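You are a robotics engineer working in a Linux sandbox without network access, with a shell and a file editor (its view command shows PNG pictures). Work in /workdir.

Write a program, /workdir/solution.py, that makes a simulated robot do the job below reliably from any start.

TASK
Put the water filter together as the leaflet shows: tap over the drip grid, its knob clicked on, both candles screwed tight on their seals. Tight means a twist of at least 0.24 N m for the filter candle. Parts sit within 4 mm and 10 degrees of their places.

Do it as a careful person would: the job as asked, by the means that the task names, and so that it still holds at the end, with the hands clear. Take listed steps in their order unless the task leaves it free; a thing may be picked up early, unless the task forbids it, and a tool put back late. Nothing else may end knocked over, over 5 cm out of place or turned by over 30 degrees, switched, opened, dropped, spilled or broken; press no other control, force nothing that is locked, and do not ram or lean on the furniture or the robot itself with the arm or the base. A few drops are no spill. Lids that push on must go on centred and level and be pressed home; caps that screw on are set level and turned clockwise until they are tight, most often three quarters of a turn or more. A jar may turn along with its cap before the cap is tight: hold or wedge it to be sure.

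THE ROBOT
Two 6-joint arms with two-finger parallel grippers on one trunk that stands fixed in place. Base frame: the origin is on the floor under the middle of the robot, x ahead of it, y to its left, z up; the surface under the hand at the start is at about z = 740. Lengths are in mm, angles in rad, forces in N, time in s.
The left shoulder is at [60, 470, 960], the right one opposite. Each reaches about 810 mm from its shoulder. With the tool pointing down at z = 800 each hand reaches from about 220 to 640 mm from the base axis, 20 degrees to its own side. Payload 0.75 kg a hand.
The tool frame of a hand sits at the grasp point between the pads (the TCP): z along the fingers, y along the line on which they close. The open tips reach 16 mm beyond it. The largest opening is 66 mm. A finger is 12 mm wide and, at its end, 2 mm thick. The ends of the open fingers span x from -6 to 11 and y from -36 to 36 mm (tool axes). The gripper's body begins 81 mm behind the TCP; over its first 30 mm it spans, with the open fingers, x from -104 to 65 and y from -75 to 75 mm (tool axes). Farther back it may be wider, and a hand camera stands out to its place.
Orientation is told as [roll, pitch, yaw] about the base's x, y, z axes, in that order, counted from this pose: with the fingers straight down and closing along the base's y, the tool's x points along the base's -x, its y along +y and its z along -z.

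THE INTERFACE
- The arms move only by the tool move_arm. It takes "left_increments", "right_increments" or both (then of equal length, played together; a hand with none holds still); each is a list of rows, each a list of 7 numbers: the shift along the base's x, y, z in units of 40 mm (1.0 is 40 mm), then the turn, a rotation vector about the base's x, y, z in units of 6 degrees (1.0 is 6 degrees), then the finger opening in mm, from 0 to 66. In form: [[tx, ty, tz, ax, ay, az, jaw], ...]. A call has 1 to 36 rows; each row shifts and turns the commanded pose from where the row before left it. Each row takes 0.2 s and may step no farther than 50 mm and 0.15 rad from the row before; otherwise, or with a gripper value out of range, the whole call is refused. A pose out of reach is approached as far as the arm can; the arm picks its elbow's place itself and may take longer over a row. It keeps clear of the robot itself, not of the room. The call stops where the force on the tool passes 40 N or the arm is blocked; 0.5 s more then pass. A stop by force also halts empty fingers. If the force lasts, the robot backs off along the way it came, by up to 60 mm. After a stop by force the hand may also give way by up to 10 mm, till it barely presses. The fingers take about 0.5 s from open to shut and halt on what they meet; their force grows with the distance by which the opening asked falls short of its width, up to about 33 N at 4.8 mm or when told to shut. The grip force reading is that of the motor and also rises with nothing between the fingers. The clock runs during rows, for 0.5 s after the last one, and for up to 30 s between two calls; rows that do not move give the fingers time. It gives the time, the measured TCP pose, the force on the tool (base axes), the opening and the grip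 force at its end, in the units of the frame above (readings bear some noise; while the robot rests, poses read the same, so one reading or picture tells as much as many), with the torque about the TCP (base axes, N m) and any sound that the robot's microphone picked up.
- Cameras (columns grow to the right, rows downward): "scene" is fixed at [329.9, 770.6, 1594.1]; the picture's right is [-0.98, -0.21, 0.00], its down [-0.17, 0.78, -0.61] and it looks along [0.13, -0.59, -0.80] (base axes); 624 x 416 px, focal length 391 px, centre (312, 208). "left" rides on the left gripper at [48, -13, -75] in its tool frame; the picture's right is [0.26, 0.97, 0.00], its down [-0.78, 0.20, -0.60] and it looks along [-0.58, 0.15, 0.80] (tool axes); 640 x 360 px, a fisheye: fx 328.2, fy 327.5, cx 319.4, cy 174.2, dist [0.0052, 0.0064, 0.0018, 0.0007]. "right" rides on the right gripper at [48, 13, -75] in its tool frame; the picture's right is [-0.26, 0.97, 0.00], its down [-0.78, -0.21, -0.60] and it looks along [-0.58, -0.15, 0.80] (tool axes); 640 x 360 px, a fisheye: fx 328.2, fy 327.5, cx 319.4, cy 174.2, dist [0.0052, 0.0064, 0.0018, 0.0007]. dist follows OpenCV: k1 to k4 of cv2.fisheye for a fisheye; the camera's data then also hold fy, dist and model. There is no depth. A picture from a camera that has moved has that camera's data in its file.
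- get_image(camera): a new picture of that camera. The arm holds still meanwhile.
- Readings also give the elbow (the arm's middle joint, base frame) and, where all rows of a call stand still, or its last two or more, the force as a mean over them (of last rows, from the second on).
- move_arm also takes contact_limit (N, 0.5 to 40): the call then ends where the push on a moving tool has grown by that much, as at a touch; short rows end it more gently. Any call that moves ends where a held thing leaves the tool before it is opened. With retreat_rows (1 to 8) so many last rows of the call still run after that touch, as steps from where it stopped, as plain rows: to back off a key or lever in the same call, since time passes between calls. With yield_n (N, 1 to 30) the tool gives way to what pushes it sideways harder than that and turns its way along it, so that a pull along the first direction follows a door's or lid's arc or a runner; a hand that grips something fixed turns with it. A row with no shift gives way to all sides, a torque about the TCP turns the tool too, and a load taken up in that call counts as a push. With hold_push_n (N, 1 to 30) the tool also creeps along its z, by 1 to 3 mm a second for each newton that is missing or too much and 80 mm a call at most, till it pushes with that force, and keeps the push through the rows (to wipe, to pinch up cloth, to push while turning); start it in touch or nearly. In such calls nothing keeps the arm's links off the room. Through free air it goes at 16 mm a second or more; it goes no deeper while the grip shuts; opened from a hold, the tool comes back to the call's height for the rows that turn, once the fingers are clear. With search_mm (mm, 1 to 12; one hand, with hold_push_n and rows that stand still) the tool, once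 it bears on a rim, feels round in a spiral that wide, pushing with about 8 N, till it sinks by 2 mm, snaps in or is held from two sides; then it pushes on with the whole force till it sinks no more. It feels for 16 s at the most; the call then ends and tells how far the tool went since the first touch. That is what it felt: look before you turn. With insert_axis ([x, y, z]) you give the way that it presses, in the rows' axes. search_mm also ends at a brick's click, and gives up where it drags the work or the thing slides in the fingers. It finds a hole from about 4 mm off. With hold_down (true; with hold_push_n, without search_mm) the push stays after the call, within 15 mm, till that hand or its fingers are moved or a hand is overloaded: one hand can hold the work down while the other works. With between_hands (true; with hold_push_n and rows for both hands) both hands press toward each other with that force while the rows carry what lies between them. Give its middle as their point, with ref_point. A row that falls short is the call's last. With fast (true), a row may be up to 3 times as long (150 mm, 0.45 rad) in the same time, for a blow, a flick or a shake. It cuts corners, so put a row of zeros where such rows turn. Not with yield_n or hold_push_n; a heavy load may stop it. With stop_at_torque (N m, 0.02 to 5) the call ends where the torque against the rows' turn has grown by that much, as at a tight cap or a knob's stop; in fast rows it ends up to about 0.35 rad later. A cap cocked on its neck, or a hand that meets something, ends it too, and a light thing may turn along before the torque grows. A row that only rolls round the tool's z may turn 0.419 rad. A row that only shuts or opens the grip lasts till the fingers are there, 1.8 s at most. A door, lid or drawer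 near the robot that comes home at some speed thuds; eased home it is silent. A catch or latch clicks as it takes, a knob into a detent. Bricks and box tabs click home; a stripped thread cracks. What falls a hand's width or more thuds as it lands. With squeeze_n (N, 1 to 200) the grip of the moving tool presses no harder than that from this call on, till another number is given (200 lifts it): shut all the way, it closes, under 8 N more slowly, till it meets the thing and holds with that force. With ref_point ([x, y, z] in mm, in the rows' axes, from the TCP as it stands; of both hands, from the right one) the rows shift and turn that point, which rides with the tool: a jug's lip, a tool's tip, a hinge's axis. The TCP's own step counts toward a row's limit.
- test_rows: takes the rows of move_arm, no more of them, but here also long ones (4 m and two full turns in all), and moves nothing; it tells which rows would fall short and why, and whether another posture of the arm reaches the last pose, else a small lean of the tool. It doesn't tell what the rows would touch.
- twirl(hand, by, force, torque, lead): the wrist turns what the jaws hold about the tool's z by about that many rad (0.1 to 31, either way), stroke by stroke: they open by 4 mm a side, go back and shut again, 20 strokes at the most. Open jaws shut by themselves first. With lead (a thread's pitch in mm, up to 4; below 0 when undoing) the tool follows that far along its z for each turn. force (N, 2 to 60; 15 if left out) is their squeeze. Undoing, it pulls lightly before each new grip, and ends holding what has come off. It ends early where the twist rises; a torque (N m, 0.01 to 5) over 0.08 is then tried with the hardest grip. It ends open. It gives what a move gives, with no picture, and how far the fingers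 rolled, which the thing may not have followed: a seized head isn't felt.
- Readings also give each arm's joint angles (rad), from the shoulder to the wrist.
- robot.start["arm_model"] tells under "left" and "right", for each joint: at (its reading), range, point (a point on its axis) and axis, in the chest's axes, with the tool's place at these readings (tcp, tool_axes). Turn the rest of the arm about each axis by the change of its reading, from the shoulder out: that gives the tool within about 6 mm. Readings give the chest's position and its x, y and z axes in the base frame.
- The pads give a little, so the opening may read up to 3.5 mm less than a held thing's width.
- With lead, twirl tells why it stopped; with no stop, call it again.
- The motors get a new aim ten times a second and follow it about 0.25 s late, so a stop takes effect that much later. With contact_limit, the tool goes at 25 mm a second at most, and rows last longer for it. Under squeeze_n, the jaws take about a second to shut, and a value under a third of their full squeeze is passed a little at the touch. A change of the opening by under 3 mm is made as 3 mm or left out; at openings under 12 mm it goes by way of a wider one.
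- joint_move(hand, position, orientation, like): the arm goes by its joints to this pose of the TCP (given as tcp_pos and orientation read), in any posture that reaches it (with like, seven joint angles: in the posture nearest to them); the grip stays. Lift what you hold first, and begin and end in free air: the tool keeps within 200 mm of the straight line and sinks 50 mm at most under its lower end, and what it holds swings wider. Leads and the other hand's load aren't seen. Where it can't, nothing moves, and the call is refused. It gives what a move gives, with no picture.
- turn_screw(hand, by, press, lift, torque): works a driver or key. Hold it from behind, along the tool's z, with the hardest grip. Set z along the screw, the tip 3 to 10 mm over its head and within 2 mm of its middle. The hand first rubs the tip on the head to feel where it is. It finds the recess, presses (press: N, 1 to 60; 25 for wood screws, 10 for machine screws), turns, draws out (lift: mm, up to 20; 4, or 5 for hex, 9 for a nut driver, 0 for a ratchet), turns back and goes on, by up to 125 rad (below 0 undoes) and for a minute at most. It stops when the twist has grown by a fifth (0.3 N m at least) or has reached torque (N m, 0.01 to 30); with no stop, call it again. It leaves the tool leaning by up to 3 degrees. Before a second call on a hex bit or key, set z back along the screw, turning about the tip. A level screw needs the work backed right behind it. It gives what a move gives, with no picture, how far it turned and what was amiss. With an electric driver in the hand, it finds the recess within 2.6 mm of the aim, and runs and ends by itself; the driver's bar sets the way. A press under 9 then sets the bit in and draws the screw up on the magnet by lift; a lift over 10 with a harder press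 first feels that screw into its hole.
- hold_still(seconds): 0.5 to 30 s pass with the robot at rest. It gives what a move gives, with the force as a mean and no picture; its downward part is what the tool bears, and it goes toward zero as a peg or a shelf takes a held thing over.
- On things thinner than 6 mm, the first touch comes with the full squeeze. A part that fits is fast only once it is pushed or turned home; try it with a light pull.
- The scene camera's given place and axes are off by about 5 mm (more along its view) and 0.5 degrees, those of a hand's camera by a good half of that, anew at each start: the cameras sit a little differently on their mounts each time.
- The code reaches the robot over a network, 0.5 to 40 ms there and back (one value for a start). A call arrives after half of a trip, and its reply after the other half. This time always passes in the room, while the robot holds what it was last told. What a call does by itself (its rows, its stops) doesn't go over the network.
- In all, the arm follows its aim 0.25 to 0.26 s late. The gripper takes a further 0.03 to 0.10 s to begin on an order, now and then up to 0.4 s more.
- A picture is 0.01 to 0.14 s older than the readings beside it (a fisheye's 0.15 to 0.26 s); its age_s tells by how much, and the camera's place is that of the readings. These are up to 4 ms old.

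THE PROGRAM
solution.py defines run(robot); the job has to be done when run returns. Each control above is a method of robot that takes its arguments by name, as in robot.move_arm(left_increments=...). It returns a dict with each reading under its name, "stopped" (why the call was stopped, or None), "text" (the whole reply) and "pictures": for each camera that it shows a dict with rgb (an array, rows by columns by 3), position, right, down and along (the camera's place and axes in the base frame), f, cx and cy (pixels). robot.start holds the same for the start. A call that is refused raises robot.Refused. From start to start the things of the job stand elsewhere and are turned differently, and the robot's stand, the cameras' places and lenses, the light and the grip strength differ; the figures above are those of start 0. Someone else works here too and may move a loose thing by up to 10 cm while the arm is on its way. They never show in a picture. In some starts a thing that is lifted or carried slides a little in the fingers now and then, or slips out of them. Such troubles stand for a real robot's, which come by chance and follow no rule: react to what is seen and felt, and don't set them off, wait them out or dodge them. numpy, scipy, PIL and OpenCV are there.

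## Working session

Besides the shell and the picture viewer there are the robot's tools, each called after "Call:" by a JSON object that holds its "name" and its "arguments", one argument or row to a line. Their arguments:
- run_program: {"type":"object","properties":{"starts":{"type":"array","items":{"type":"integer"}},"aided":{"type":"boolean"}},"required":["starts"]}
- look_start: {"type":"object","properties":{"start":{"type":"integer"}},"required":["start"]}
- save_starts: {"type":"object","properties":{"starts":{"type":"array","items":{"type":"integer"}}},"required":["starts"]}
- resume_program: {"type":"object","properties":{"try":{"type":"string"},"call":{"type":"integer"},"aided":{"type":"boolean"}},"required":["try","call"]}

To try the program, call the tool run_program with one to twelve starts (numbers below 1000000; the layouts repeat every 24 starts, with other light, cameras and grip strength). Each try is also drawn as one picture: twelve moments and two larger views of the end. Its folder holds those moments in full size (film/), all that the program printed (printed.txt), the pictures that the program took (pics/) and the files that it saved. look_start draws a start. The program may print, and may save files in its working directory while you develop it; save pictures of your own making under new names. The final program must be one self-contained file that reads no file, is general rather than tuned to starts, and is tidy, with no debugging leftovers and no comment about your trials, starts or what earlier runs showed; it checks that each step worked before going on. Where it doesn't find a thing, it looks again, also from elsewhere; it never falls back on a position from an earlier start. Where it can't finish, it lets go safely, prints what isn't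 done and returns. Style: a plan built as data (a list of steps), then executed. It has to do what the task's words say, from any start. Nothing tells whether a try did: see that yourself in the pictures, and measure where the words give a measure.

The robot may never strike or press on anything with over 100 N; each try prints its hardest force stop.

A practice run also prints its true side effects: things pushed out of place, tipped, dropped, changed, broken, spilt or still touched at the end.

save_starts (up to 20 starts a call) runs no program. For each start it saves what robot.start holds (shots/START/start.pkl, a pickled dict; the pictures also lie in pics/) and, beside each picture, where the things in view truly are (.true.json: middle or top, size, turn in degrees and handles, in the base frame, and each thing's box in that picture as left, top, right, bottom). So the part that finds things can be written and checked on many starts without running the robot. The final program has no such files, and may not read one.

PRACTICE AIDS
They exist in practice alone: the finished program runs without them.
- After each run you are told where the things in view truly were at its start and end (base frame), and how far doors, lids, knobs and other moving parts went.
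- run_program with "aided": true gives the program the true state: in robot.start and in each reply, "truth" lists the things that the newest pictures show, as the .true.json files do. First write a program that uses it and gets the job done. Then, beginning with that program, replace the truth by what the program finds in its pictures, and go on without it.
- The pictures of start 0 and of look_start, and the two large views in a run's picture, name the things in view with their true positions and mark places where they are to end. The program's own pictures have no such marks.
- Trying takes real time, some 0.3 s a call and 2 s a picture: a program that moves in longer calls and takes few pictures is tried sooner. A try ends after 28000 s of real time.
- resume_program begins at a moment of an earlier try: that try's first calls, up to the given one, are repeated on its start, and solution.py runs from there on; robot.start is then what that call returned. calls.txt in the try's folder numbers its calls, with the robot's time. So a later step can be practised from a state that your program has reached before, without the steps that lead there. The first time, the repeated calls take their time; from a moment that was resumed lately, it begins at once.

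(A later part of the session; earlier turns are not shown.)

```bash
cd /workdir; cat src/a_geom.py src/b_shapes.py src/f_find.py
```

```text
"""Assembles the gravity water filter in the order of its leaflet, with two arms and three cameras."""
from collections import namedtuple
from itertools import product

import cv2
import numpy as np
from scipy.linalg import block_diag
from scipy.optimize import linear_sum_assignment
from scipy.spatial import cKDTree
from scipy.spatial.transform import Rotation

UP = np.array([0.0, 0.0, 1.0])
TABLE = 740.0


# ---------------------------------------------------------------- poses

def turn(w):
    return Rotation.from_rotvec(w).as_matrix()


def turn_of(R):
    return Rotation.from_matrix(R).as_rotvec()


def about_y(a):
    c, s = np.cos(a), np.sin(a)
    return np.array([[c, 0, s], [0, 1, 0], [-s, 0, c]])


def about_z(a):
    c, s = np.cos(a), np.sin(a)
    return np.array([[c, -s, 0], [s, c, 0], [0, 0, 1]])


def wrap(a):
    return (a + np.pi) % (2 * np.pi) - np.pi


def unit(v):
    return v / (np.linalg.norm(v, axis=-1, keepdims=True) + 1e-12)


def bearing(v):
    return float(np.arctan2(v[1], v[0]))


def level(a):
    return np.array([np.cos(a), np.sin(a), 0.0])


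class Pose:
    """A rigid frame: origin p (mm) and axes R (columns)."""

    def __init__(self, p=(0, 0, 0), R=None):
        self.p = np.array(p, float)
        self.R = np.eye(3) if R is None else np.array(R, float)

    def __matmul__(self, other):
        return Pose(self.p + self.R @ other.p, self.R @ other.R)

    def inv(self):
        return Pose(-self.R.T @ self.p, self.R.T)

    def out(self, points):
        return np.asarray(points, float) @ self.R.T + self.p

    def into(self, points):
        return (np.asarray(points, float) - self.p) @ self.R

    def moved(self, shift, w=(0, 0, 0)):
        return Pose(self.p + shift, turn(w) @ self.R)

    def up(self, height):
        return Pose(self.p + height * UP, self.R)

    def to(self, other):
        """Shift and rotation vector that lead from this pose to the other."""
        return np.r_[other.p - self.p, turn_of(other.R @ self.R.T)]

    @property
    def yaw(self):
        return bearing(self.R[:, 0])

    @property
    def tilt(self):
        return float(np.arccos(np.clip(self.R[2, 2], -1, 1)))


# ---------------------------------------------------------------- the parts' shapes

BLUE, WHITE, GREY, BLACK = (45, 80, 140), (195, 190, 180), (140, 143, 148), (36, 36, 36)
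RED, ORANGE, WOOD = (160, 38, 32), (175, 62, 35), (175, 145, 98)
ICE, GLASS, HAZE = (135, 155, 168), (195, 195, 188), (118, 124, 132)

# A solid of revolution. Its profile lists (radius, height, shows as a crease) from the top outward and down.
# A hazy one shows no edges but hides what is behind it; a clear one does neither.
Solid = namedtuple("Solid", "colour profile at look", defaults=((0.0, 0.0), "opaque"))

TAP, STUD = 128.3, 42.0
STUD_PROFILE = [(0, 41.4, 0), (4.6, 41.4, 0), (7.3, 36, 0), (7.3, 11, 1), (0, 11, 0)]

# A part's frame has its origin in the middle of its foot, and x towards its tray, tap or stud.
SHAPES = {
    "stand": [
        Solid(BLUE, [(0, 59, 0), (91, 59, 1), (91, 70, 1), (94, 70, 1), (94, 1, 1), (0, 1, 0)]),
        Solid(BLUE, [(0, 4.2, 0), (31.3, 4.2, 1), (31.3, 14.2, 1), (34.6, 14.2, 1), (34.6, 1, 1), (0, 1, 0)], (TAP, 0))],
    "grid": [Solid(GREY, [(0, 17, 0), (29.8, 17, 1), (29.8, 1, 1), (0, 1, 0)])],
    "tap tank": [
        Solid(ICE, [(85, 113, 1), (85, 117, 1), (88.4, 117, 1), (88.4, 113, 1), (85, 113, 0)]),
        Solid(WHITE, [(0, 57.5, 0), (3.6, 57.5, 0), (5, 55, 0), (5, 47.2, 0), (12, 47.2, 1), (12, 23.5, 1),
                      (6, 23.5, 0), (6, 6, 1), (0, 6, 0)], (TAP, 0)),
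        Solid(WHITE, [(0, 33.2, 0), (3, 33.2, 0), (4.4, 30.6, 0), (4.4, 18, 0), (0, 18, 0)]),
        Solid(ICE, [(0, 4, 0), (85, 4, 0), (85, 113, 0), (88, 113, 0), (88, 0, 0), (0, 0, 0)], look="clear")],
    "knob": [Solid(RED, [(0, 16, 0), (13, 16, 1), (13, 1, 1), (0, 1, 0)])],
    "cage": [Solid(WHITE, [(0, 66.8, 0), (6.9, 66.8, 1), (6.9, 32.6, 0), (29, 32.6, 1), (29, 1, 1), (0, 1, 0)])],
    "dish": [Solid(BLUE, [(24.3, 0.5, 1), (24.3, 15.8, 1), (28, 15.8, 1), (28, 12.3, 0), (82.6, 12.3, 1), (82.6, 31.2, 1),
                          (89.6, 31.2, 1), (89.6, 7.6, 1), (82.2, 7.6, 0), (82.2, 0.5, 0), (24.3, 0.5, 0)])],
    "cartridge": [Solid(BLACK, [(0, 49, 0), (26.8, 49, 1), (26.8, 43.8, 1), (22.7, 43.8, 0), (22.7, 1, 0), (0, 1, 0)])],
    "candle tank": [
        Solid(GLASS, [(85, 91.3, 1), (85, 95, 1), (88.6, 95, 1), (88.6, 91.3, 1), (85, 91.3, 0)]),
        Solid(BLUE, STUD_PROFILE, (STUD, 0)),
        Solid(BLUE, STUD_PROFILE, (-STUD, 0)),
        Solid(GLASS, [(85, 0, 0), (85, 91, 0), (88, 91, 0), (88, 0, 0), (85, 0, 0)], look="clear"),
        Solid(HAZE, [(0, 10.5, 0), (83, 10.5, 0), (83, 0, 0), (0, 0, 0)], look="hazy")],
    "seal": [Solid(ORANGE, [(8.7, 0.5, 1), (8.7, 9, 1), (16.9, 9, 1), (16.9, 0.5, 1), (8.7, 0.5, 0)])],
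    "candle": [
        Solid(WHITE, [(0, 71.1, 0), (14, 71.1, 0), (18, 68.9, 0), (21.2, 65.4, 0), (24.6, 60.2, 0), (24.6, 9.7, 0),
                      (0, 9.7, 0)]),
        Solid(BLUE, [(24.6, 9.7, 1), (27, 9.7, 0), (27, 1, 1), (0, 1, 0)])],
    "lid": [Solid(BLUE, [(0, 44.8, 0), (14, 44.8, 1), (14, 19.3, 1), (88, 13.2, 0), (89.9, 11.6, 0), (89.9, 9.8, 1),
                         (83.9, 9.8, 0), (83.9, 1, 0), (0, 1, 0)])],
}
RADIUS = {kind: max(c[0] for s in shape for c in s.profile) for kind, shape in SHAPES.items()}
EXTENT = {kind: max(abs(s.at[0]) + c[0] for s in shape for c in s.profile) for kind, shape in SHAPES.items()}
HEIGHT = {kind: max(c[1] for s in shape for c in s.profile) for kind, shape in SHAPES.items()}


def kind_of(part):
    return part.rstrip(" 12")


def hull_points(kind):
    """Points that stake out a part's surface."""
    points = []
    for solid in SHAPES[kind]:
        rz = np.array(solid.profile, float)[:, :2]
        for a, b in zip(rz, rz[1:]):
            for r, z in np.linspace(a, b, int(np.linalg.norm(b - a) / 30) + 1, endpoint=False):
                t = np.linspace(0, 2 * np.pi, int(r / 3) + 1, endpoint=False)
                points.append(np.column_stack([solid.at[0] + r * np.cos(t), solid.at[1] + r * np.sin(t), z + 0 * t]))
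    points = np.vstack(points)
    return points[np.unique(np.round(points / 9), axis=0, return_index=True)[1]]


def distance_to(kind, points):
    """Signed distance from points in a part's frame to its surface."""
    best = np.full(len(points), np.inf)
    for solid in SHAPES[kind]:
        a = np.array(solid.profile, float)[:, :2]
        run = np.roll(a, -1, 0) - a
        d = np.column_stack([np.hypot(*(points[:, :2] - solid.at).T) + 1e-6, points[:, 2]])[:, None] - a
        t = np.clip((d * run).sum(2) / ((run * run).sum(1) + 1e-9), 0, 1)
        crossed = ((d[..., 1] < 0) != (d[..., 1] < run[:, 1])) & (d[..., 0] < d[..., 1] * run[:, 0] / (run[:, 1] + 1e-9))
        gap = np.linalg.norm(d - t[..., None] * run, axis=2).min(1)
        best = np.minimum(best, np.where(crossed.sum(1) % 2, -gap, gap))
    return best


# ---------------------------------------------------------------- finding the parts and the table

# A level ring of a part, at a height and a place in its frame, that shows a colour ("not ..." for any other).
Mark = namedtuple("Mark", "colour z inner outer at", defaults=((0, 0),))
MARKS = {
    "stand": [Mark("blue", 68, 60, 90), Mark("blue", 60, 0, 50), Mark("not blue", 68, 102, 112),
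              Mark("blue", 12, 0, 29, (TAP, 0)), Mark("not blue", 10, 0, 8, (TAP + 52, 0)),
              Mark("not blue", 10, 0, 8, (TAP + 20, 50)), Mark("not blue", 10, 0, 8, (TAP + 20, -50))],
    "grid": [Mark("pale", 17, 18, 28), Mark("not pale", 12, 40, 48)],
    "tap tank": [Mark("ice", 60, 0, 75), Mark("not ice", 60, 125, 135), Mark("tinted", 38, 0, 9, (TAP, 0)),
                 Mark("not tinted", 36, 0, 8, (TAP + 34, 0)), Mark("not tinted", 36, 0, 8, (TAP + 14, 36)),
                 Mark("not tinted", 36, 0, 8, (TAP + 14, -36))],
    "knob": [Mark("red", 13, 0, 10), Mark("not red", 9, 22, 28)],
    "cage": [Mark("pale", 32, 8, 27), Mark("pale", 60, 0, 5), Mark("not pale", 32, 38, 46)],
    "dish": [Mark("blue", 22, 45, 86), Mark("not blue", 8, 0, 13), Mark("not blue", 25, 100, 110)],
    "cartridge": [Mark("dark", 48, 0, 24), Mark("not dark", 35, 42, 50)],
    "candle tank": [Mark("stud", 27, 0, 5, (STUD, 0)), Mark("not blue", 27, 15, 24, (STUD, 0)),
                    Mark("stud", 27, 0, 5, (-STUD, 0)), Mark("not blue", 27, 15, 24, (-STUD, 0)), Mark("not ice", 40, 0, 70)],
    "seal": [Mark("red", 7, 10, 16), Mark("not red", 5, 23, 29)],
    "candle": [Mark("pale", 62, 0, 20), Mark("not pale", 62, 34, 42)],
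    "lid": [Mark("blue", 14, 60, 87), Mark("blue", 10, 0, 11), Mark("not blue", 13, 97, 107)],
}
CELL = 3.0
SEARCH_X, SEARCH_Y = np.meshgrid(np.arange(130, 880, CELL), np.arange(-700, 1000, CELL), indexing="ij")

Find = namedtuple("Find", "score kind pose")
Ground = namedtuple("Ground", "floor cells")
Table = namedtuple("Table", "front right left")


def ramp(x, a, b):
    return np.clip((x - a) / (b - a), 0, 1)


class Chart:
    """A picture's colours, measured against the wood of the table and laid out on level planes."""

    def __init__(self, view):
        self.view = view
        log = np.log(view.rgb + 6)
        tones = np.dstack([log[..., 0] - log[..., 1], log[..., 2] - log[..., 1], log[..., 1]])
        middle = (abs(SEARCH_X - 540) < 220) & (abs(SEARCH_Y - 150) < 550)
        uv, free = self.plane(0)
        wood = view.sample(tones, uv)[middle & free]
        wood = wood[(wood[:, 0] > 0.03) & (wood[:, 0] < 0.4) & (wood[:, 1] < -0.2)]
        red, blue, light = np.moveaxis(tones - (np.median(wood, 0) if len(wood) > 200 else [0.13, -0.3, 4.9]), 2, 0)
        tinted = ramp(blue, 0.09, 0.16) * ramp(blue, 0.55, 0.42) * ramp(red, 0.05, 0)
        colours = {
            "blue": ramp(blue, 0.38, 0.52) * ramp(red, -0.15, -0.28), "stud": ramp(blue, 0.2, 0.45) * ramp(red, -0.1, -0.24),
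            "red": ramp(red, 0.1, 0.26), "tinted": tinted, "pale": tinted * ramp(light, -0.35, -0.08),
            "ice": tinted * ramp(red, -0.1, -0.16) * ramp(light, -0.8, -0.55),
            "dark": ramp(light, -0.6, -0.9) * ramp(blue, 0.55, 0.42),
            "wood": ramp(abs(blue), 0.15, 0.09) * ramp(abs(red), 0.1, 0.06) * ramp(light, -0.7, -0.45)}
        self.colours = {name: (255 * share).astype(np.uint8) for name, share in colours.items()}

    def plane(self, z):
        """The pixels of a level plane's cells, and which of them can be seen."""
        uv = self.view.pixels(np.dstack([SEARCH_X, SEARCH_Y, np.full_like(SEARCH_X, TABLE + z)]))
        return uv, self.view.sample(self.view.free, uv, 0) > 0

    def shows(self, mark, floor):
        """For each cell, how much of this mark is seen round it."""
        uv, free = self.plane(floor + mark.z)
        colour = self.view.sample(self.colours[mark.colour.split()[-1]], uv) / 255
        colour = np.where(free, 1 - colour, 0.8) if mark.colour.startswith("not") else np.where(free, colour, 0.3)
        n = int(mark.outer / CELL)
        r = CELL * np.hypot(*np.mgrid[-n:n + 1, -n:n + 1])
        ring = ((r >= mark.inner) & (r <= mark.outer)).astype(np.float32)
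        return cv2.filter2D(colour.astype(np.float32), -1, ring / ring.sum())

    def guesses(self, kind, ground, count):
        """The likeliest places for a kind of part, by its colours alone."""
        floor, allowed = ground
        layers = [(np.array(mark.at) / CELL, np.log(np.maximum(self.shows(mark, floor), 0.01))) for mark in MARKS[kind]]
        yaws = np.arange(72) * np.pi / 36 if any(at.any() for at, _ in layers) else [0.0]
        best, best_yaw = np.full(allowed.shape, -np.inf), np.zeros(allowed.shape)
        for yaw in yaws:
            total = sum(np.roll(layer, np.round(-about_z(yaw)[:2, :2] @ at).astype(int), (0, 1)) for at, layer in layers)
            best_yaw, best = np.where(total > best, yaw, best_yaw), np.maximum(best, total)
        best = np.where(allowed, np.exp(best / np.sqrt(len(layers) + 2)), 0)
        for _ in range(count):
            i = np.unravel_index(best.argmax(), best.shape)
            if best[i] < 0.42:
                return
            yield best[i], Pose([SEARCH_X[i], SEARCH_Y[i], TABLE + floor], about_z(best_yaw[i]))
            best[np.hypot(SEARCH_X - SEARCH_X[i], SEARCH_Y - SEARCH_Y[i]) < 12 + RADIUS[kind] / 3] = 0

    def table_votes(self):
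        """Which cells of the table's plane are seen as wood (1), as something else (-1) or not at all (0)."""
        uv, free = self.plane(0)
        return np.where(self.view.sample(self.colours["wood"], uv) > 127, 1, -1) * free


def table_from(votes):
    """The front, right and left edges of the table, from the votes of several pictures."""
    wood, seen = np.any(np.array(votes) > 0, axis=0), np.any(np.array(votes) != 0, axis=0)

    def edge(axis, band, places, start, step):
        count, share = (np.compress(band, a, axis).sum(axis) for a in (seen, wood))
        i = np.abs(places - start).argmin()
        while 0 < i < len(places) - 1 and count[i] > 12 and share[i] > 0.45 * count[i]:
            i += step
        return float(places[i - step])

    xs, ys = SEARCH_X[:, 0], SEARCH_Y[0]
    return Table(edge(1, abs(ys - 150) < 500, xs, 340, -1),
                 edge(0, abs(xs - 560) < 240, ys, -330, -1), edge(0, abs(xs - 560) < 240, ys, 600, 1))


def discs(part, pose):
    """Middles and radii of the discs that a part covers on the table."""
    return [(pose.out([*s.at, 0])[:2], max(c[0] for c in s.profile)) for s in SHAPES[kind_of(part)]]


def gaps_to(points, others):
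    """The distance from each point on the table to the nearest of these discs."""
    return np.min([np.linalg.norm(points - middle, axis=-1) - radius for middle, radius in others] +
                  [np.full(points.shape[:-1], 999.0)], axis=0)


def try_out(view, kind, pose, bodies):
    """How well the edges of a part are seen near a guessed pose, and the pose at which they fit."""
    for doubt in (6.0, 1.5):
        cov = spread(doubt, doubt / 6, doubt / 1000, doubt / 70)
        term = edge_term(view, bodies + [(SHAPES[kind], pose)], len(bodies), np.eye(6), cov)
        if term is None:
            return UNSEEN, pose
        shift = best_shift(term, cov)
        pose, seen = pose.moved(shift[:3], shift[3:]), edge_equations(term, shift, 0.8)[2]
    return seen, pose


def finds_of(charts, kind, ground, bodies, count):
    """Places where a part of this kind may be, each judged by all the pictures that show it."""
    guesses, finds = [], []
    for look, guess in sorted((g for chart in charts for g in chart.guesses(kind, ground, count)), key=lambda g: -g[0]):
        if len(guesses) < count + 2 and all(np.linalg.norm(g.to(guess) * [1, 1, 1, 0, 0, 60]) > 14 for g in guesses):
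            guesses.append(guess)
            trials = [try_out(chart.view, kind, guess, bodies) for chart in charts]
            agreed = [seen.samples * seen.match for seen, _ in trials]
            score = np.sqrt(look) * sum(agreed) / (sum(seen.samples for seen, _ in trials) + 6)
            finds.append(Find(score, kind, trials[np.argmax(agreed)][1]))
    return finds


def search(charts, wanted, known, ground):
    """Finds as many parts of each kind as are wanted, upright on this ground and beside the known parts."""
    known, chosen = list(known), []
    for group in ([k for k in wanted if RADIUS[k] > 50], [k for k in wanted if RADIUS[k] <= 50]):
        bodies = [(SHAPES[kind], pose) for kind, pose in known]
        taken = [disc for kind, pose in known if pose.p[2] > TABLE + ground.floor - 2 for disc in discs(kind, pose)]
        room = gaps_to(np.dstack([SEARCH_X, SEARCH_Y]), taken)
        free = lambda kind: Ground(ground.floor, ground.cells & (room > RADIUS[kind] - 12))
        finds = [find for kind in sorted(set(group)) for find in
                 finds_of(charts, kind, free(kind), bodies, 3 + 2 * group.count(kind))]
        spots = []
        for find in sorted((f for f in finds if f.score > 0.42), key=lambda f: -f.score):
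            near = lambda f: np.linalg.norm(f.pose.p - find.pose.p) < RADIUS[f.kind] + RADIUS[find.kind] - 12
            spot = next((spot for spot in spots if near(next(iter(spot.values())))), None)
            spots.append({find.kind: find}) if spot is None else spot.setdefault(find.kind, find)
        scores = np.array([[spot[kind].score if kind in spot else 0 for spot in spots] for kind in group])
        pairs = zip(*linear_sum_assignment(scores.reshape(len(group), len(spots)), maximize=True))
        chosen += [spots[j][group[i]] for i, j in pairs if group[i] in spots[j]]
        known += [(find.kind, find.pose) for find in chosen]
    return chosen
```

```bash
cd /workdir; cat src/g_plan.py src/g_room.py
```

```text
# ---------------------------------------------------------------- grasps and free ways

class Trouble(Exception):
    """Something did not go as it should."""


# radius: 0 round the part's axis, else astride its rim. height: of the pinch over the foot. inset: of the pinch from
# the fingertips. width: of what is pinched. lean: the most that the fingers may lean. weight: of the part (N).
Pinch = namedtuple("Pinch", "radius height inset width lean weight squeeze", defaults=(200,))
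PINCHES = {
    "stand": Pinch(92.7, 66.0, 4.0, 4, 0.80, 0.0),
    "grid": Pinch(0, 14.0, 4.5, 60, 0.55, 0.3),
    "tap tank": Pinch(86.7, 106.0, 11.0, 3, 0.66, 3.0),
    "knob": Pinch(0, 10.0, 6.5, 26, 0.55, 0.1),
    "cage": Pinch(0, 54.0, 11.0, 14, 0.66, 0.8),
    "dish": Pinch(86.2, 23.5, 8.0, 7, 0.66, 1.2),
    "cartridge": Pinch(0, 47.0, 6.0, 54, 0.66, 0.5),
    "candle tank": Pinch(86.7, 84.0, 11.0, 3, 0.66, 2.8),
    "seal": Pinch(0, 5.5, 3.5, 34, 0.40, 0.05, 4),
    "candle": Pinch(0, 56.0, 6.0, 50, 0.55, 1.6),
    "lid": Pinch(0, 34.0, 10.0, 28, 0.66, 1.2),
}
HULLS = {kind: hull_points(kind) for kind in SHAPES}
PALM = np.array([(x, y, -81) for x in np.linspace(-45, 65, 7) for y in np.linspace(-75, 75, 9)]
                + [(x, y, z) for x in (-115, -95, -75, -55) for y in (-35, -12, 12, 35) for z in (-78, -120)]
                + [(x, y, -130) for x in (-45, 10, 65) for y in (-75, -25, 25, 75)]
                + [(x, y, -70) for x in (40, 60) for y in (-22, 0, 22)], float)
FINGER = np.vstack([np.linspace(FINGER_HULLS[0][i], FINGER_HULLS[0][j], 7) for i, j in ((1, 3), (2, 5))]
                   + [FINGER_HULLS[2][1::4], [(26, 18, -50), (0, 16, -38), (-28, 7, -57), (18, 33, -70), (-6, 21, -70)]])
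FOREARM = 42.0
EASY_REACH, FULL_REACH = 568.0, 592.0
ABOVE_LOOSE_PARTS = TABLE + 140

Grasp = namedtuple("Grasp", "hand bearing side lean")
Move = namedtuple("Move", "cost grasp target")
NO_MOVE = Move(np.inf, None, None)
LEANS = (0, 0.13, -0.13, 0.26, -0.26, 0.39, 0.52, 0.65, 0.78)


def hand_points(opening):
    return np.vstack([*on_fingers(FINGER, opening), PALM])


def forearm_points(links):
    return np.vstack([np.linspace(links.elbow, links.wrist, 9), links.tool.out([0, 0, -160])])


def gap_for(kind):
    """The opening with which the fingers go to a part."""
    return min(66.0, PINCHES[kind].width + 18.0)


def loose_for(kind):
    """The opening with which they let it go."""
    return min(66.0, PINCHES[kind].width + 8.0)


def tool_on(kind, pose, grasp):
    """The tool's pose for a grasp of a part that stands at pose; bearing counts in the room."""
    pinch = PINCHES[kind]
    R = tool_axes(grasp.bearing + grasp.side * np.pi / 2, grasp.lean)
    point = pose.out(pinch.radius * level(grasp.bearing - pose.yaw) + pinch.height * UP)
    return Pose(point - R @ [2.5, 0, 16 - pinch.inset], R)


def effort(hand, tool):
    """How awkward a tool pose is for an arm; infinite where it cannot be had."""
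    q = joints_for(hand, tool)
    if not within_range(q):
        return np.inf
    return (max(0, 0.95 - q[2]) * 3.5) ** 2 + (max(0, 0.7 - q[4]) * 4) ** 2 + (q[3] / 1.5) ** 2 + (q[5] / 2.4) ** 2


def stances(hand, kind, pose, lean, offset, lift):
    """Effort, grasp and tool pose for each way to hold a part at this pose, and so much higher, with this lean."""
    found = []
    for side, k in product((-1, 1) if PINCHES[kind].radius else (1,), range(24)):
        grasp = Grasp(hand, k * np.pi / 12 + offset, side, lean)
        tool = tool_on(kind, pose, grasp)
        cost = effort(hand, tool.up(lift))
        if cost < np.inf and (cost := max(cost, effort(hand, tool))) < np.inf:
            found.append((cost, grasp, tool))
    return found


def drawn_in(hand, tool, reach=FULL_REACH):
    """The tool pose, brought towards the shoulder until the wrist is within this reach."""
    w = wrist_from_shoulder(hand, tool)
    excess = np.hypot(w[0], w[1]) - np.sqrt(max(reach ** 2 - w[2] ** 2, 200 ** 2))
    return tool.moved(-max(excess, 0) * level(bearing(w)))


def line(a, b, step=12.0):
    d = a.to(b)
    n = int(max(np.linalg.norm(d[:3]), 200 * np.linalg.norm(d[3:])) / step) + 2
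    return [a.moved(t * d[:3], t * d[3:]) for t in np.linspace(0, 1, n)]


def climb(hand, tool, height, swing, reach):
    """Poses that lead up to a height, within reach; once well up, they swing round the shoulder by so much."""
    shoulder, poses = Pose(shoulder_of(hand)), [tool]
    rise, reach = max(0.0, height - tool.p[2]), np.clip(np.linalg.norm(wrist_from_shoulder(hand, tool)), reach, FULL_REACH)
    for h in np.linspace(0, rise, int(rise / 12) + 2)[1:]:
        swung = shoulder @ Pose(R=about_z(swing * ramp(h, 30, 130))) @ shoulder.inv()
        poses.append(drawn_in(hand, swung @ tool.up(h), reach))
    return poses


def paced(hand, path, step):
    """Joint angles along a path, spaced for a gentle start and a gentle end."""
    tools = [chain(hand, q).tool for q in path]
    strides = [a.to(b) for a, b in zip(tools, tools[1:])]
    way = np.r_[0, np.cumsum([max(np.linalg.norm(d[:3]), 180 * np.linalg.norm(d[3:]), 1e-6) for d in strides])]
    stops = [0.0]
    while stops[-1] < way[-1]:
        stops.append(stops[-1] + min(step, 5 + stops[-1], 2.5 + 0.4 * (way[-1] - stops[-1])))
    return list(np.array([np.interp(stops[1:], way, column) for column in np.array(path).T]).T)


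class Space:
    """Distances between a hand, with what it holds, and everything else."""

    def __init__(self, world):
        self.world = world

    def arm_points(self, hand, q, opening):
        c = self.world.links(hand, q)
        return np.vstack([c.tool.out(hand_points(opening))[::3], forearm_points(c)])

    def clearance(self, hand, tools, opening, load=None, skip=(), places=None):
        """The least gap at these tool poses. load is a kind and its pose in the tool; places replaces the parts'."""
        local = hand_points(opening)
        gap = min(40.0, min(tool.out(local[2 * len(FINGER):])[:, 2].min() for tool in tools) - TABLE)
        if load:
            local = np.vstack([local, load[1].out(HULLS[load[0]])])
        bodies = [(np.vstack([tool.out(local) for tool in tools]), 0),
                  (np.vstack([forearm_points(chain(hand, joints_for(hand, tool))) for tool in tools]), FOREARM)]
        if places is None:
            places = {p: self.world.pose(p) for p in self.world.parts if self.world.holder[p] != hand}
        for part, pose in places.items():
            for points, girth in bodies if part not in skip else ():
                kind, q, within = kind_of(part), pose.into(points), gap + girth
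                near = (q[:, 2] < HEIGHT[kind] + within) & (np.hypot(q[:, 0], q[:, 1]) < EXTENT[kind] + within)
                if near.any():
                    gap = min(gap, distance_to(kind, q[near]).min() - girth)
        return gap

    def gap_to_other_arm(self, hand, qs):
        other = self.world.arms[other_than(hand)]
        theirs = cKDTree(self.arm_points(other.hand, other.q, other.width))
        return min(theirs.query(self.arm_points(hand, q, 40))[0].min() for q in qs) - 45

    def route(self, hand, goal):
        """Legs of joint angles that lead to the goal: straight there, or up, across and down.

        A load is kept low; an empty hand passes above all loose parts where it can.
        """
        world, arm = self.world, self.world.arms[hand]
        part, start = world.held_by(hand), world.pose(hand)
        load, opening = part and (kind_of(part), world.value[part]), max(arm.width, arm.jaw)
        if not within_range(world.readings_for(hand, goal) * 0.995 + [0, 0, 0.03, 0, 0, 0]):
            raise Trouble("a pose is out of reach")
        wanted = min(16, self.clearance(hand, [start], opening, load) - 1, self.clearance(hand, [goal], opening, load) - 1)
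        (low, high), routes = sorted([start.p[2], goal.p[2]]), []
        heights = [low - 1, high] + [low + h for h in (25, 50, 85, 120, 160, 200, 250, 300, 350, 400) if low + h < 1200]
        if not part and np.linalg.norm(start.p[:2] - goal.p[:2]) > 60:
            heights.sort(key=lambda h: max(h, low) < ABOVE_LOOSE_PARTS)
        manners = [(0, EASY_REACH)] + [(swing, FULL_REACH) for swing in (0, 0.2, -0.2, 0.4, -0.4)]
        for (swing, reach), height in product(manners, heights):
            up, down = (climb(hand, end, height, swing * (end.p[2] < low + 60), reach) for end in (start, goal))
            a, b = up[-1], down[-1]
            qa, qb = world.readings_for(hand, a), world.readings_for(hand, b)
            legs = [[world.readings_for(hand, t) for t in up],
                    list(np.linspace(qa, qb, int(np.abs(qb - qa).max() / 0.04 + np.linalg.norm(a.p - b.p) / 30) + 2)),
                    [world.readings_for(hand, t) for t in down[::-1]]]
            across = [world.links(hand, q).tool for q in legs[1]]
            ends = self.clearance(hand, up + down, opening, load) - wanted
            far = np.linalg.norm(a.p[:2] - b.p[:2]) > 60
            middle = self.clearance(hand, across, opening, load) - (16 if far else wanted)
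            floor = min(t.out(load[1].out(HULLS[load[0]]) if load else [[0, 0, 16]])[:, 2].min() for t in across) - TABLE
            margin = min(ends, middle, floor - 15 * far, self.gap_to_other_arm(hand, sum(legs, [])[::2]))
            routes.append((margin, [leg for leg in legs if np.abs(leg[-1] - leg[0]).max() > 0.002]))
            if margin >= 0:
                break
        margin, legs = max(routes, key=lambda r: r[0])
        if margin < -12:
            raise Trouble("there is no free way")
        return legs

    def outlook(self, hand, point, distance, heading=None):
        """A tool pose in free air from which the hand's camera shows this point above the fingers."""
        mount, options = self.world.value[hand, "mount"], []
        sight = mount.out(distance * unit(np.array([0, -0.22, 1])))
        for k, lean in product(range(24), (-0.4, -0.2, 0, 0.2, 0.4, 0.6)):
            R = tool_axes(k * np.pi / 12, lean)
            tool = Pose(point - R @ sight, R)
            away = 0 if heading is None else wrap(k * np.pi / 12 - heading) ** 2
            options.append((effort(hand, tool) + 3 * lean ** 2 + away, tool))
        for cost, tool in sorted(options, key=lambda o: o[0]):
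            if cost < np.inf and self.clearance(hand, [tool], 66) > 25:
                return tool
        return None

    def cramp(self, hand, part, tool, opening, places):
        """A cost for how near the open hand comes to other things on its way down to this pose."""
        last, way = (self.clearance(hand, [tool.up(h) for h in heights], opening, skip=[part], places=places)
                     for heights in ((0,), (10, 25, 45)))
        return np.inf if min(last, way) < 1.5 else (max(0, 14 - min(last + 6, way)) / 7) ** 2

    def best_move(self, part, source, target, turns=None, places=None, lift=35, most_lean=0.7):
        """The cheapest way to take a part at source and set it at target.

        turns lists the turns about the upright that the part may be given; None allows any.
        """
        kind, options = kind_of(part), []
        for hand, lean in product(SIDES, [a for a in LEANS if abs(a) <= min(most_lean, PINCHES[kind].lean)]):
            takes = stances(hand, kind, source, lean, 0, 35)
            for angle in turns or [0] if takes else ():
                for (c1, g1, t1), (c2, g2, t2) in product(takes, stances(hand, kind, target, lean, angle, lift)):
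                    twist = abs(wrap(g2.bearing - g1.bearing - angle))
                    if g1.side == g2.side and (turns is None or twist < 0.01):
                        blind = bool(PINCHES[kind].radius) and g1.side != SIDES[hand]
                        options.append((c1 + c2 + 4 * lean ** 2 + 0.1 * twist + blind, g1, t1, g2, t2))
        best, cramps = NO_MOVE, {}
        for cost, g1, t1, g2, t2 in sorted(options, key=lambda o: o[0]):
            if cost >= best.cost:
                break
            for end, g, t, opening in ((0, g1, t1, gap_for(kind)), (1, g2, t2, loose_for(kind))):
                if cost < best.cost:
                    if (end, g) not in cramps:
                        cramps[end, g] = self.cramp(g.hand, part, t, opening, places)
                    cost += cramps[end, g]
            if cost < best.cost:
                best = Move(cost, g1, Pose(target.p, about_z(source.yaw + g2.bearing - g1.bearing)))
        return best


def other_than(hand):
    return "left" if hand == "right" else "right"


# ---------------------------------------------------------------- room on the table

# on: the part that takes it. at: its foot in that part's frame. entry: how far above its seat the two first meet.
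# drop: how far above its seat it is let go. push: with which it is seated (N). stir: the radius of the circles in
# which it feels its way in. lean: the most that the fingers may lean there. yaws: the ways it may face, counted from
# the tray (None: any). rest: how far above its seat it stays until it is screwed down.
Seat = namedtuple("Seat", "on at entry drop push stir lean yaws rest", defaults=(None, 0.0))
SEATS = {
    "grid": Seat("stand", (TAP, 0, 5.8), 9, 3, 0.0, 0, 0.4),
    "tap tank": Seat("stand", (0, 0, 61.8), 10, 0, 2.0, 3.0, 0.7, (0,)),
    "knob": Seat("tap tank", (TAP, 0, 48.0), 10, 0, 1.5, 2.5, 0.4),
    "cage": Seat("tap tank", (0, 0, 11.8), 22, 1, 0.0, 0, 0.3),
    "dish": Seat("tap tank", (0, 0, 110.0), 8, 0, 2.0, 4.0, 0.7),
    "cartridge": Seat("dish", (0, 0, -28.0), 44, 9, 0.5, 1.8, 0.7),
    "candle tank": Seat("dish", (0, 0, 23.5), 8, 0, 2.0, 4.0, 0.6, (-np.pi / 2, np.pi / 2)),
    "seal 1": Seat("candle tank", (STUD, 0, 11.7), 30, 14, 0.0, 0, 0.2),
    "seal 2": Seat("candle tank", (-STUD, 0, 11.7), 30, 14, 0.0, 0, 0.2),
    "candle 1": Seat("candle tank", (STUD, 0, 21.0), 21, 9.2, 3.0, 0, 0.2, rest=9.2),
    "candle 2": Seat("candle tank", (-STUD, 0, 21.0), 21, 9.2, 3.0, 0, 0.2, rest=9.2),
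    "lid": Seat("candle tank", (0, 0, 85.2), 10, 0, 2.0, 4.0, 0.4),
}
FLOORS = {"stand": 59.0, "tap tank": 4.0, "dish": 12.3, "candle tank": 11.0}
BUILDER = "right"
BUILDING_REACH = 462.0
FARTHEST_PLACE = 690.0
HANDY = 6.0


class Room:
    """Plans where things must stand so that the stand can be drawn within reach of both hands and built upon."""

    def __init__(self, world, space):
        self.world, self.space, self.table = world, space, None
        self.fitted, self.drawn, self.came_from = [], False, {}

    def loose(self):
        return [part for part in SEATS if part not in self.fitted]

    def vessels(self):
        """The stand and the vessels that are stacked on it, from the bottom up."""
        return [part for part in FLOORS if part == "stand" or part in self.fitted]

    def stack_on(self, base):
        """A part with all that has been fitted on it."""
        return [base] + [p for part in self.fitted if SEATS[part].on == base for p in self.stack_on(part)]

    def work_spot(self):
        """Where the stand is well on the table, and the top of the finished filter is within the builder's reach."""
        stand, shoulder = self.world.pose("stand"), shoulder_of(BUILDER)
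        x = np.clip(self.table.front + 88, 375, 420)
        y = shoulder[1] - SIDES[BUILDER] * np.sqrt(BUILDING_REACH ** 2 - (x - shoulder[0]) ** 2)
        return stand if self.drawn else Pose([x, y, TABLE], stand.R)

    def next_pull(self):
        """A pinch at the leading point of the stand's lip, and how far towards the work spot that hand can draw it."""
        stand = self.world.pose("stand")
        way = self.work_spot().p - stand.p
        grasps = [Grasp(hand, bearing(way), side, lean) for hand, side, lean in product(SIDES, (-1, 1), LEANS)]
        for share in (1.0, 0.85, 0.7, 0.5, 0.3):
            ends = [end.up(z) for end in (stand, stand.moved(share * way)) for z in (0, 30)]
            cost, grasp = min((max(effort(g.hand, tool_on("stand", end, g)) for end in ends) + 4 * g.lean ** 2, g)
                              for g in grasps)
            if cost < HANDY - 1.5:
                return grasp, ends[-1].p
        raise Trouble("the stand is out of reach")

    def lane(self):
        """The discs that the stand and its tray will pass over, with their margins."""
        ways = [self.work_spot()] if self.drawn else line(self.world.pose("stand"), self.work_spot(), 25)
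        return [(middle, radius + (15 if radius > 50 else 25)) for pose in ways for middle, radius in discs("stand", pose)]

    def places_when(self, part):
        """Where everything will be once it is this part's turn, and its seat then."""
        places = {p: self.world.pose(p) for p in self.world.parts}
        if part != "grid":
            places["stand"] = self.work_spot()
        for name, seat in SEATS.items():
            pose = Pose(places[seat.on].out(seat.at), places["stand"].R @ about_z((seat.yaws or [0])[0]))
            if name == part:
                return places, pose
            if name not in self.fitted or not self.drawn:
                places[name] = pose

    def way_to_seat(self, part, source, moving=()):
        places, target = self.places_when(part)
        places = {p: pose for p, pose in places.items() if p not in moving or list(SEATS).index(p) < list(SEATS).index(part)}
        seat = SEATS[part]
        turns = seat.yaws and [wrap(places["stand"].yaw + yaw - source.yaw) for yaw in seat.yaws]
        return self.space.best_move(part, source, target.up(seat.drop), turns, places, seat.entry - seat.drop + 8, seat.lean)

    def in_lane(self, part):
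        lane = self.lane()
        return any(gaps_to(middle, lane) < radius for middle, radius in discs(part, self.world.pose(part)))

    def misplaced(self):
        """The loose parts that are in the stand's way, or out of reach for their step; the large ones first."""
        parts = [p for p in self.loose() if self.in_lane(p)]
        parts += [p for p in self.loose() if p not in parts and self.way_to_seat(p, self.world.pose(p), parts).cost > HANDY]
        return sorted(parts, key=lambda p: (p == "lid") - 2 * (RADIUS[kind_of(p)] > 50) - RADIUS[kind_of(p)] / 100)

    def free_points(self, part, taken, least):
        """Points on the table where the part has room, and how much."""
        radius = EXTENT[kind_of(part)]
        edge = 22 + 0.8 * radius
        x, y = np.meshgrid(np.arange(self.table.front + edge, FARTHEST_PLACE, 15),
                           np.arange(self.table.right + edge, self.table.left - edge, 15))
        points = np.column_stack([x.ravel(), y.ravel()])
        room = gaps_to(points, taken) - radius
        return points[room > least], room[room > least]

    def covered(self, parts):
        return [disc for p in parts for disc in discs(p, self.world.pose(p))]

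    def place_for(self, part, moving, reserved, handy):
        """A place out of the stand's way; if handy, one from which the part can be fitted.

        It also tells whether one of the parts that are moving is still there.
        """
        world, source = self.world, self.world.pose(part)
        others = [p for p in world.parts if p != part]
        taken = self.covered([p for p in others if p not in moving]) + reserved + [(m, r - 15) for m, r in self.lane()]
        points, room = self.free_points(part, taken, 20)
        users = [other_than(BUILDER) if part in ("tap tank", "dish", "knob") else BUILDER] if handy else SIDES
        reach = np.min([np.linalg.norm(points - shoulder_of(h)[:2], axis=1) for h in users], 0) - PINCHES[kind_of(part)].radius
        beside = np.linalg.norm(points - self.work_spot().p[:2], axis=1)
        blocked = gaps_to(points, self.covered(others)) - EXTENT[kind_of(part)] < 20
        cost = (np.maximum(reach - (560 if RADIUS[kind_of(part)] < 50 else 590), 0) / 25 + np.maximum(300 - reach, 0) / 40
                + np.maximum(205 - beside, 0) / 15 + np.maximum(45 - room, 0) / 12 + blocked
                + np.linalg.norm(points - source.p[:2], axis=1) / 150)
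        for _ in range(12 if len(points) else 0):
            i = cost.argmin()
            place = Pose([*points[i], TABLE], source.R)
            if cost[i] < np.inf and (not handy or self.way_to_seat(part, place, moving).cost < HANDY - 1):
                return place, blocked[i]
            cost[np.linalg.norm(points - points[i], axis=1) < 35] = np.inf
        return None, True

    def move_to(self, part, place):
        """The move that takes a part to a place, or else to where the other hand can take it over."""
        source = self.world.pose(part)
        move = lambda a, b: self.space.best_move(part, a, b, [0] if part in ("tap tank", "candle tank") else None)
        direct = move(source, place)
        if direct.cost < HANDY:
            return direct
        points, room = self.free_points(part, self.covered([p for p in self.world.parts if p != part]), 15)
        reach = np.max([np.linalg.norm(points - shoulder_of(h)[:2], axis=1) for h in SIDES], axis=0)
        for i in np.argsort(reach + 2 * np.maximum(35 - room, 0))[:40:4]:
            first = move(source, Pose([*points[i], TABLE]))
            if first.cost < HANDY and move(first.target, place).cost < HANDY:
                return first
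        return direct

    def next_move(self, parts):
        """The first of these parts that can be shifted now, and its move; at the least, one out of the stand's way."""
        for handy, group in ((True, parts), (False, [p for p in parts if self.in_lane(p)])):
            reserved = []
            for k, part in enumerate(group):
                place, blocked = self.place_for(part, group[k + 1:], reserved, handy)
                move = NO_MOVE if blocked else self.move_to(part, place)
                if move.grasp:
                    return part, move
                reserved += discs(part, place) if place else []
        return None, NO_MOVE

    def spare_place(self, part):
        """The nearest free place on the table at which a held part can be set down."""
        world, hand, source = self.world, self.world.holder[part], self.world.pose(part)
        standing = [p for p in world.parts if not world.holder[p]]
        points = self.free_points(part, self.covered(standing), 20)[0]
        points = points[np.argsort(np.linalg.norm(points - self.came_from.get(part, source.p)[:2], axis=1))]
        for point, angle in product(points[::2], (0, 0.6, -0.6, 1.2, -1.2)):
            place = Pose([*point, TABLE], about_z(source.yaw + angle))
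            tool = place @ world.value[part].inv()
            if (max(effort(hand, tool), effort(hand, tool.up(30))) < HANDY - 2
                    and self.space.cramp(hand, part, tool, loose_for(kind_of(part)), None) < 2):
                return place
        raise Trouble(f"there is no place for the {part}")
```

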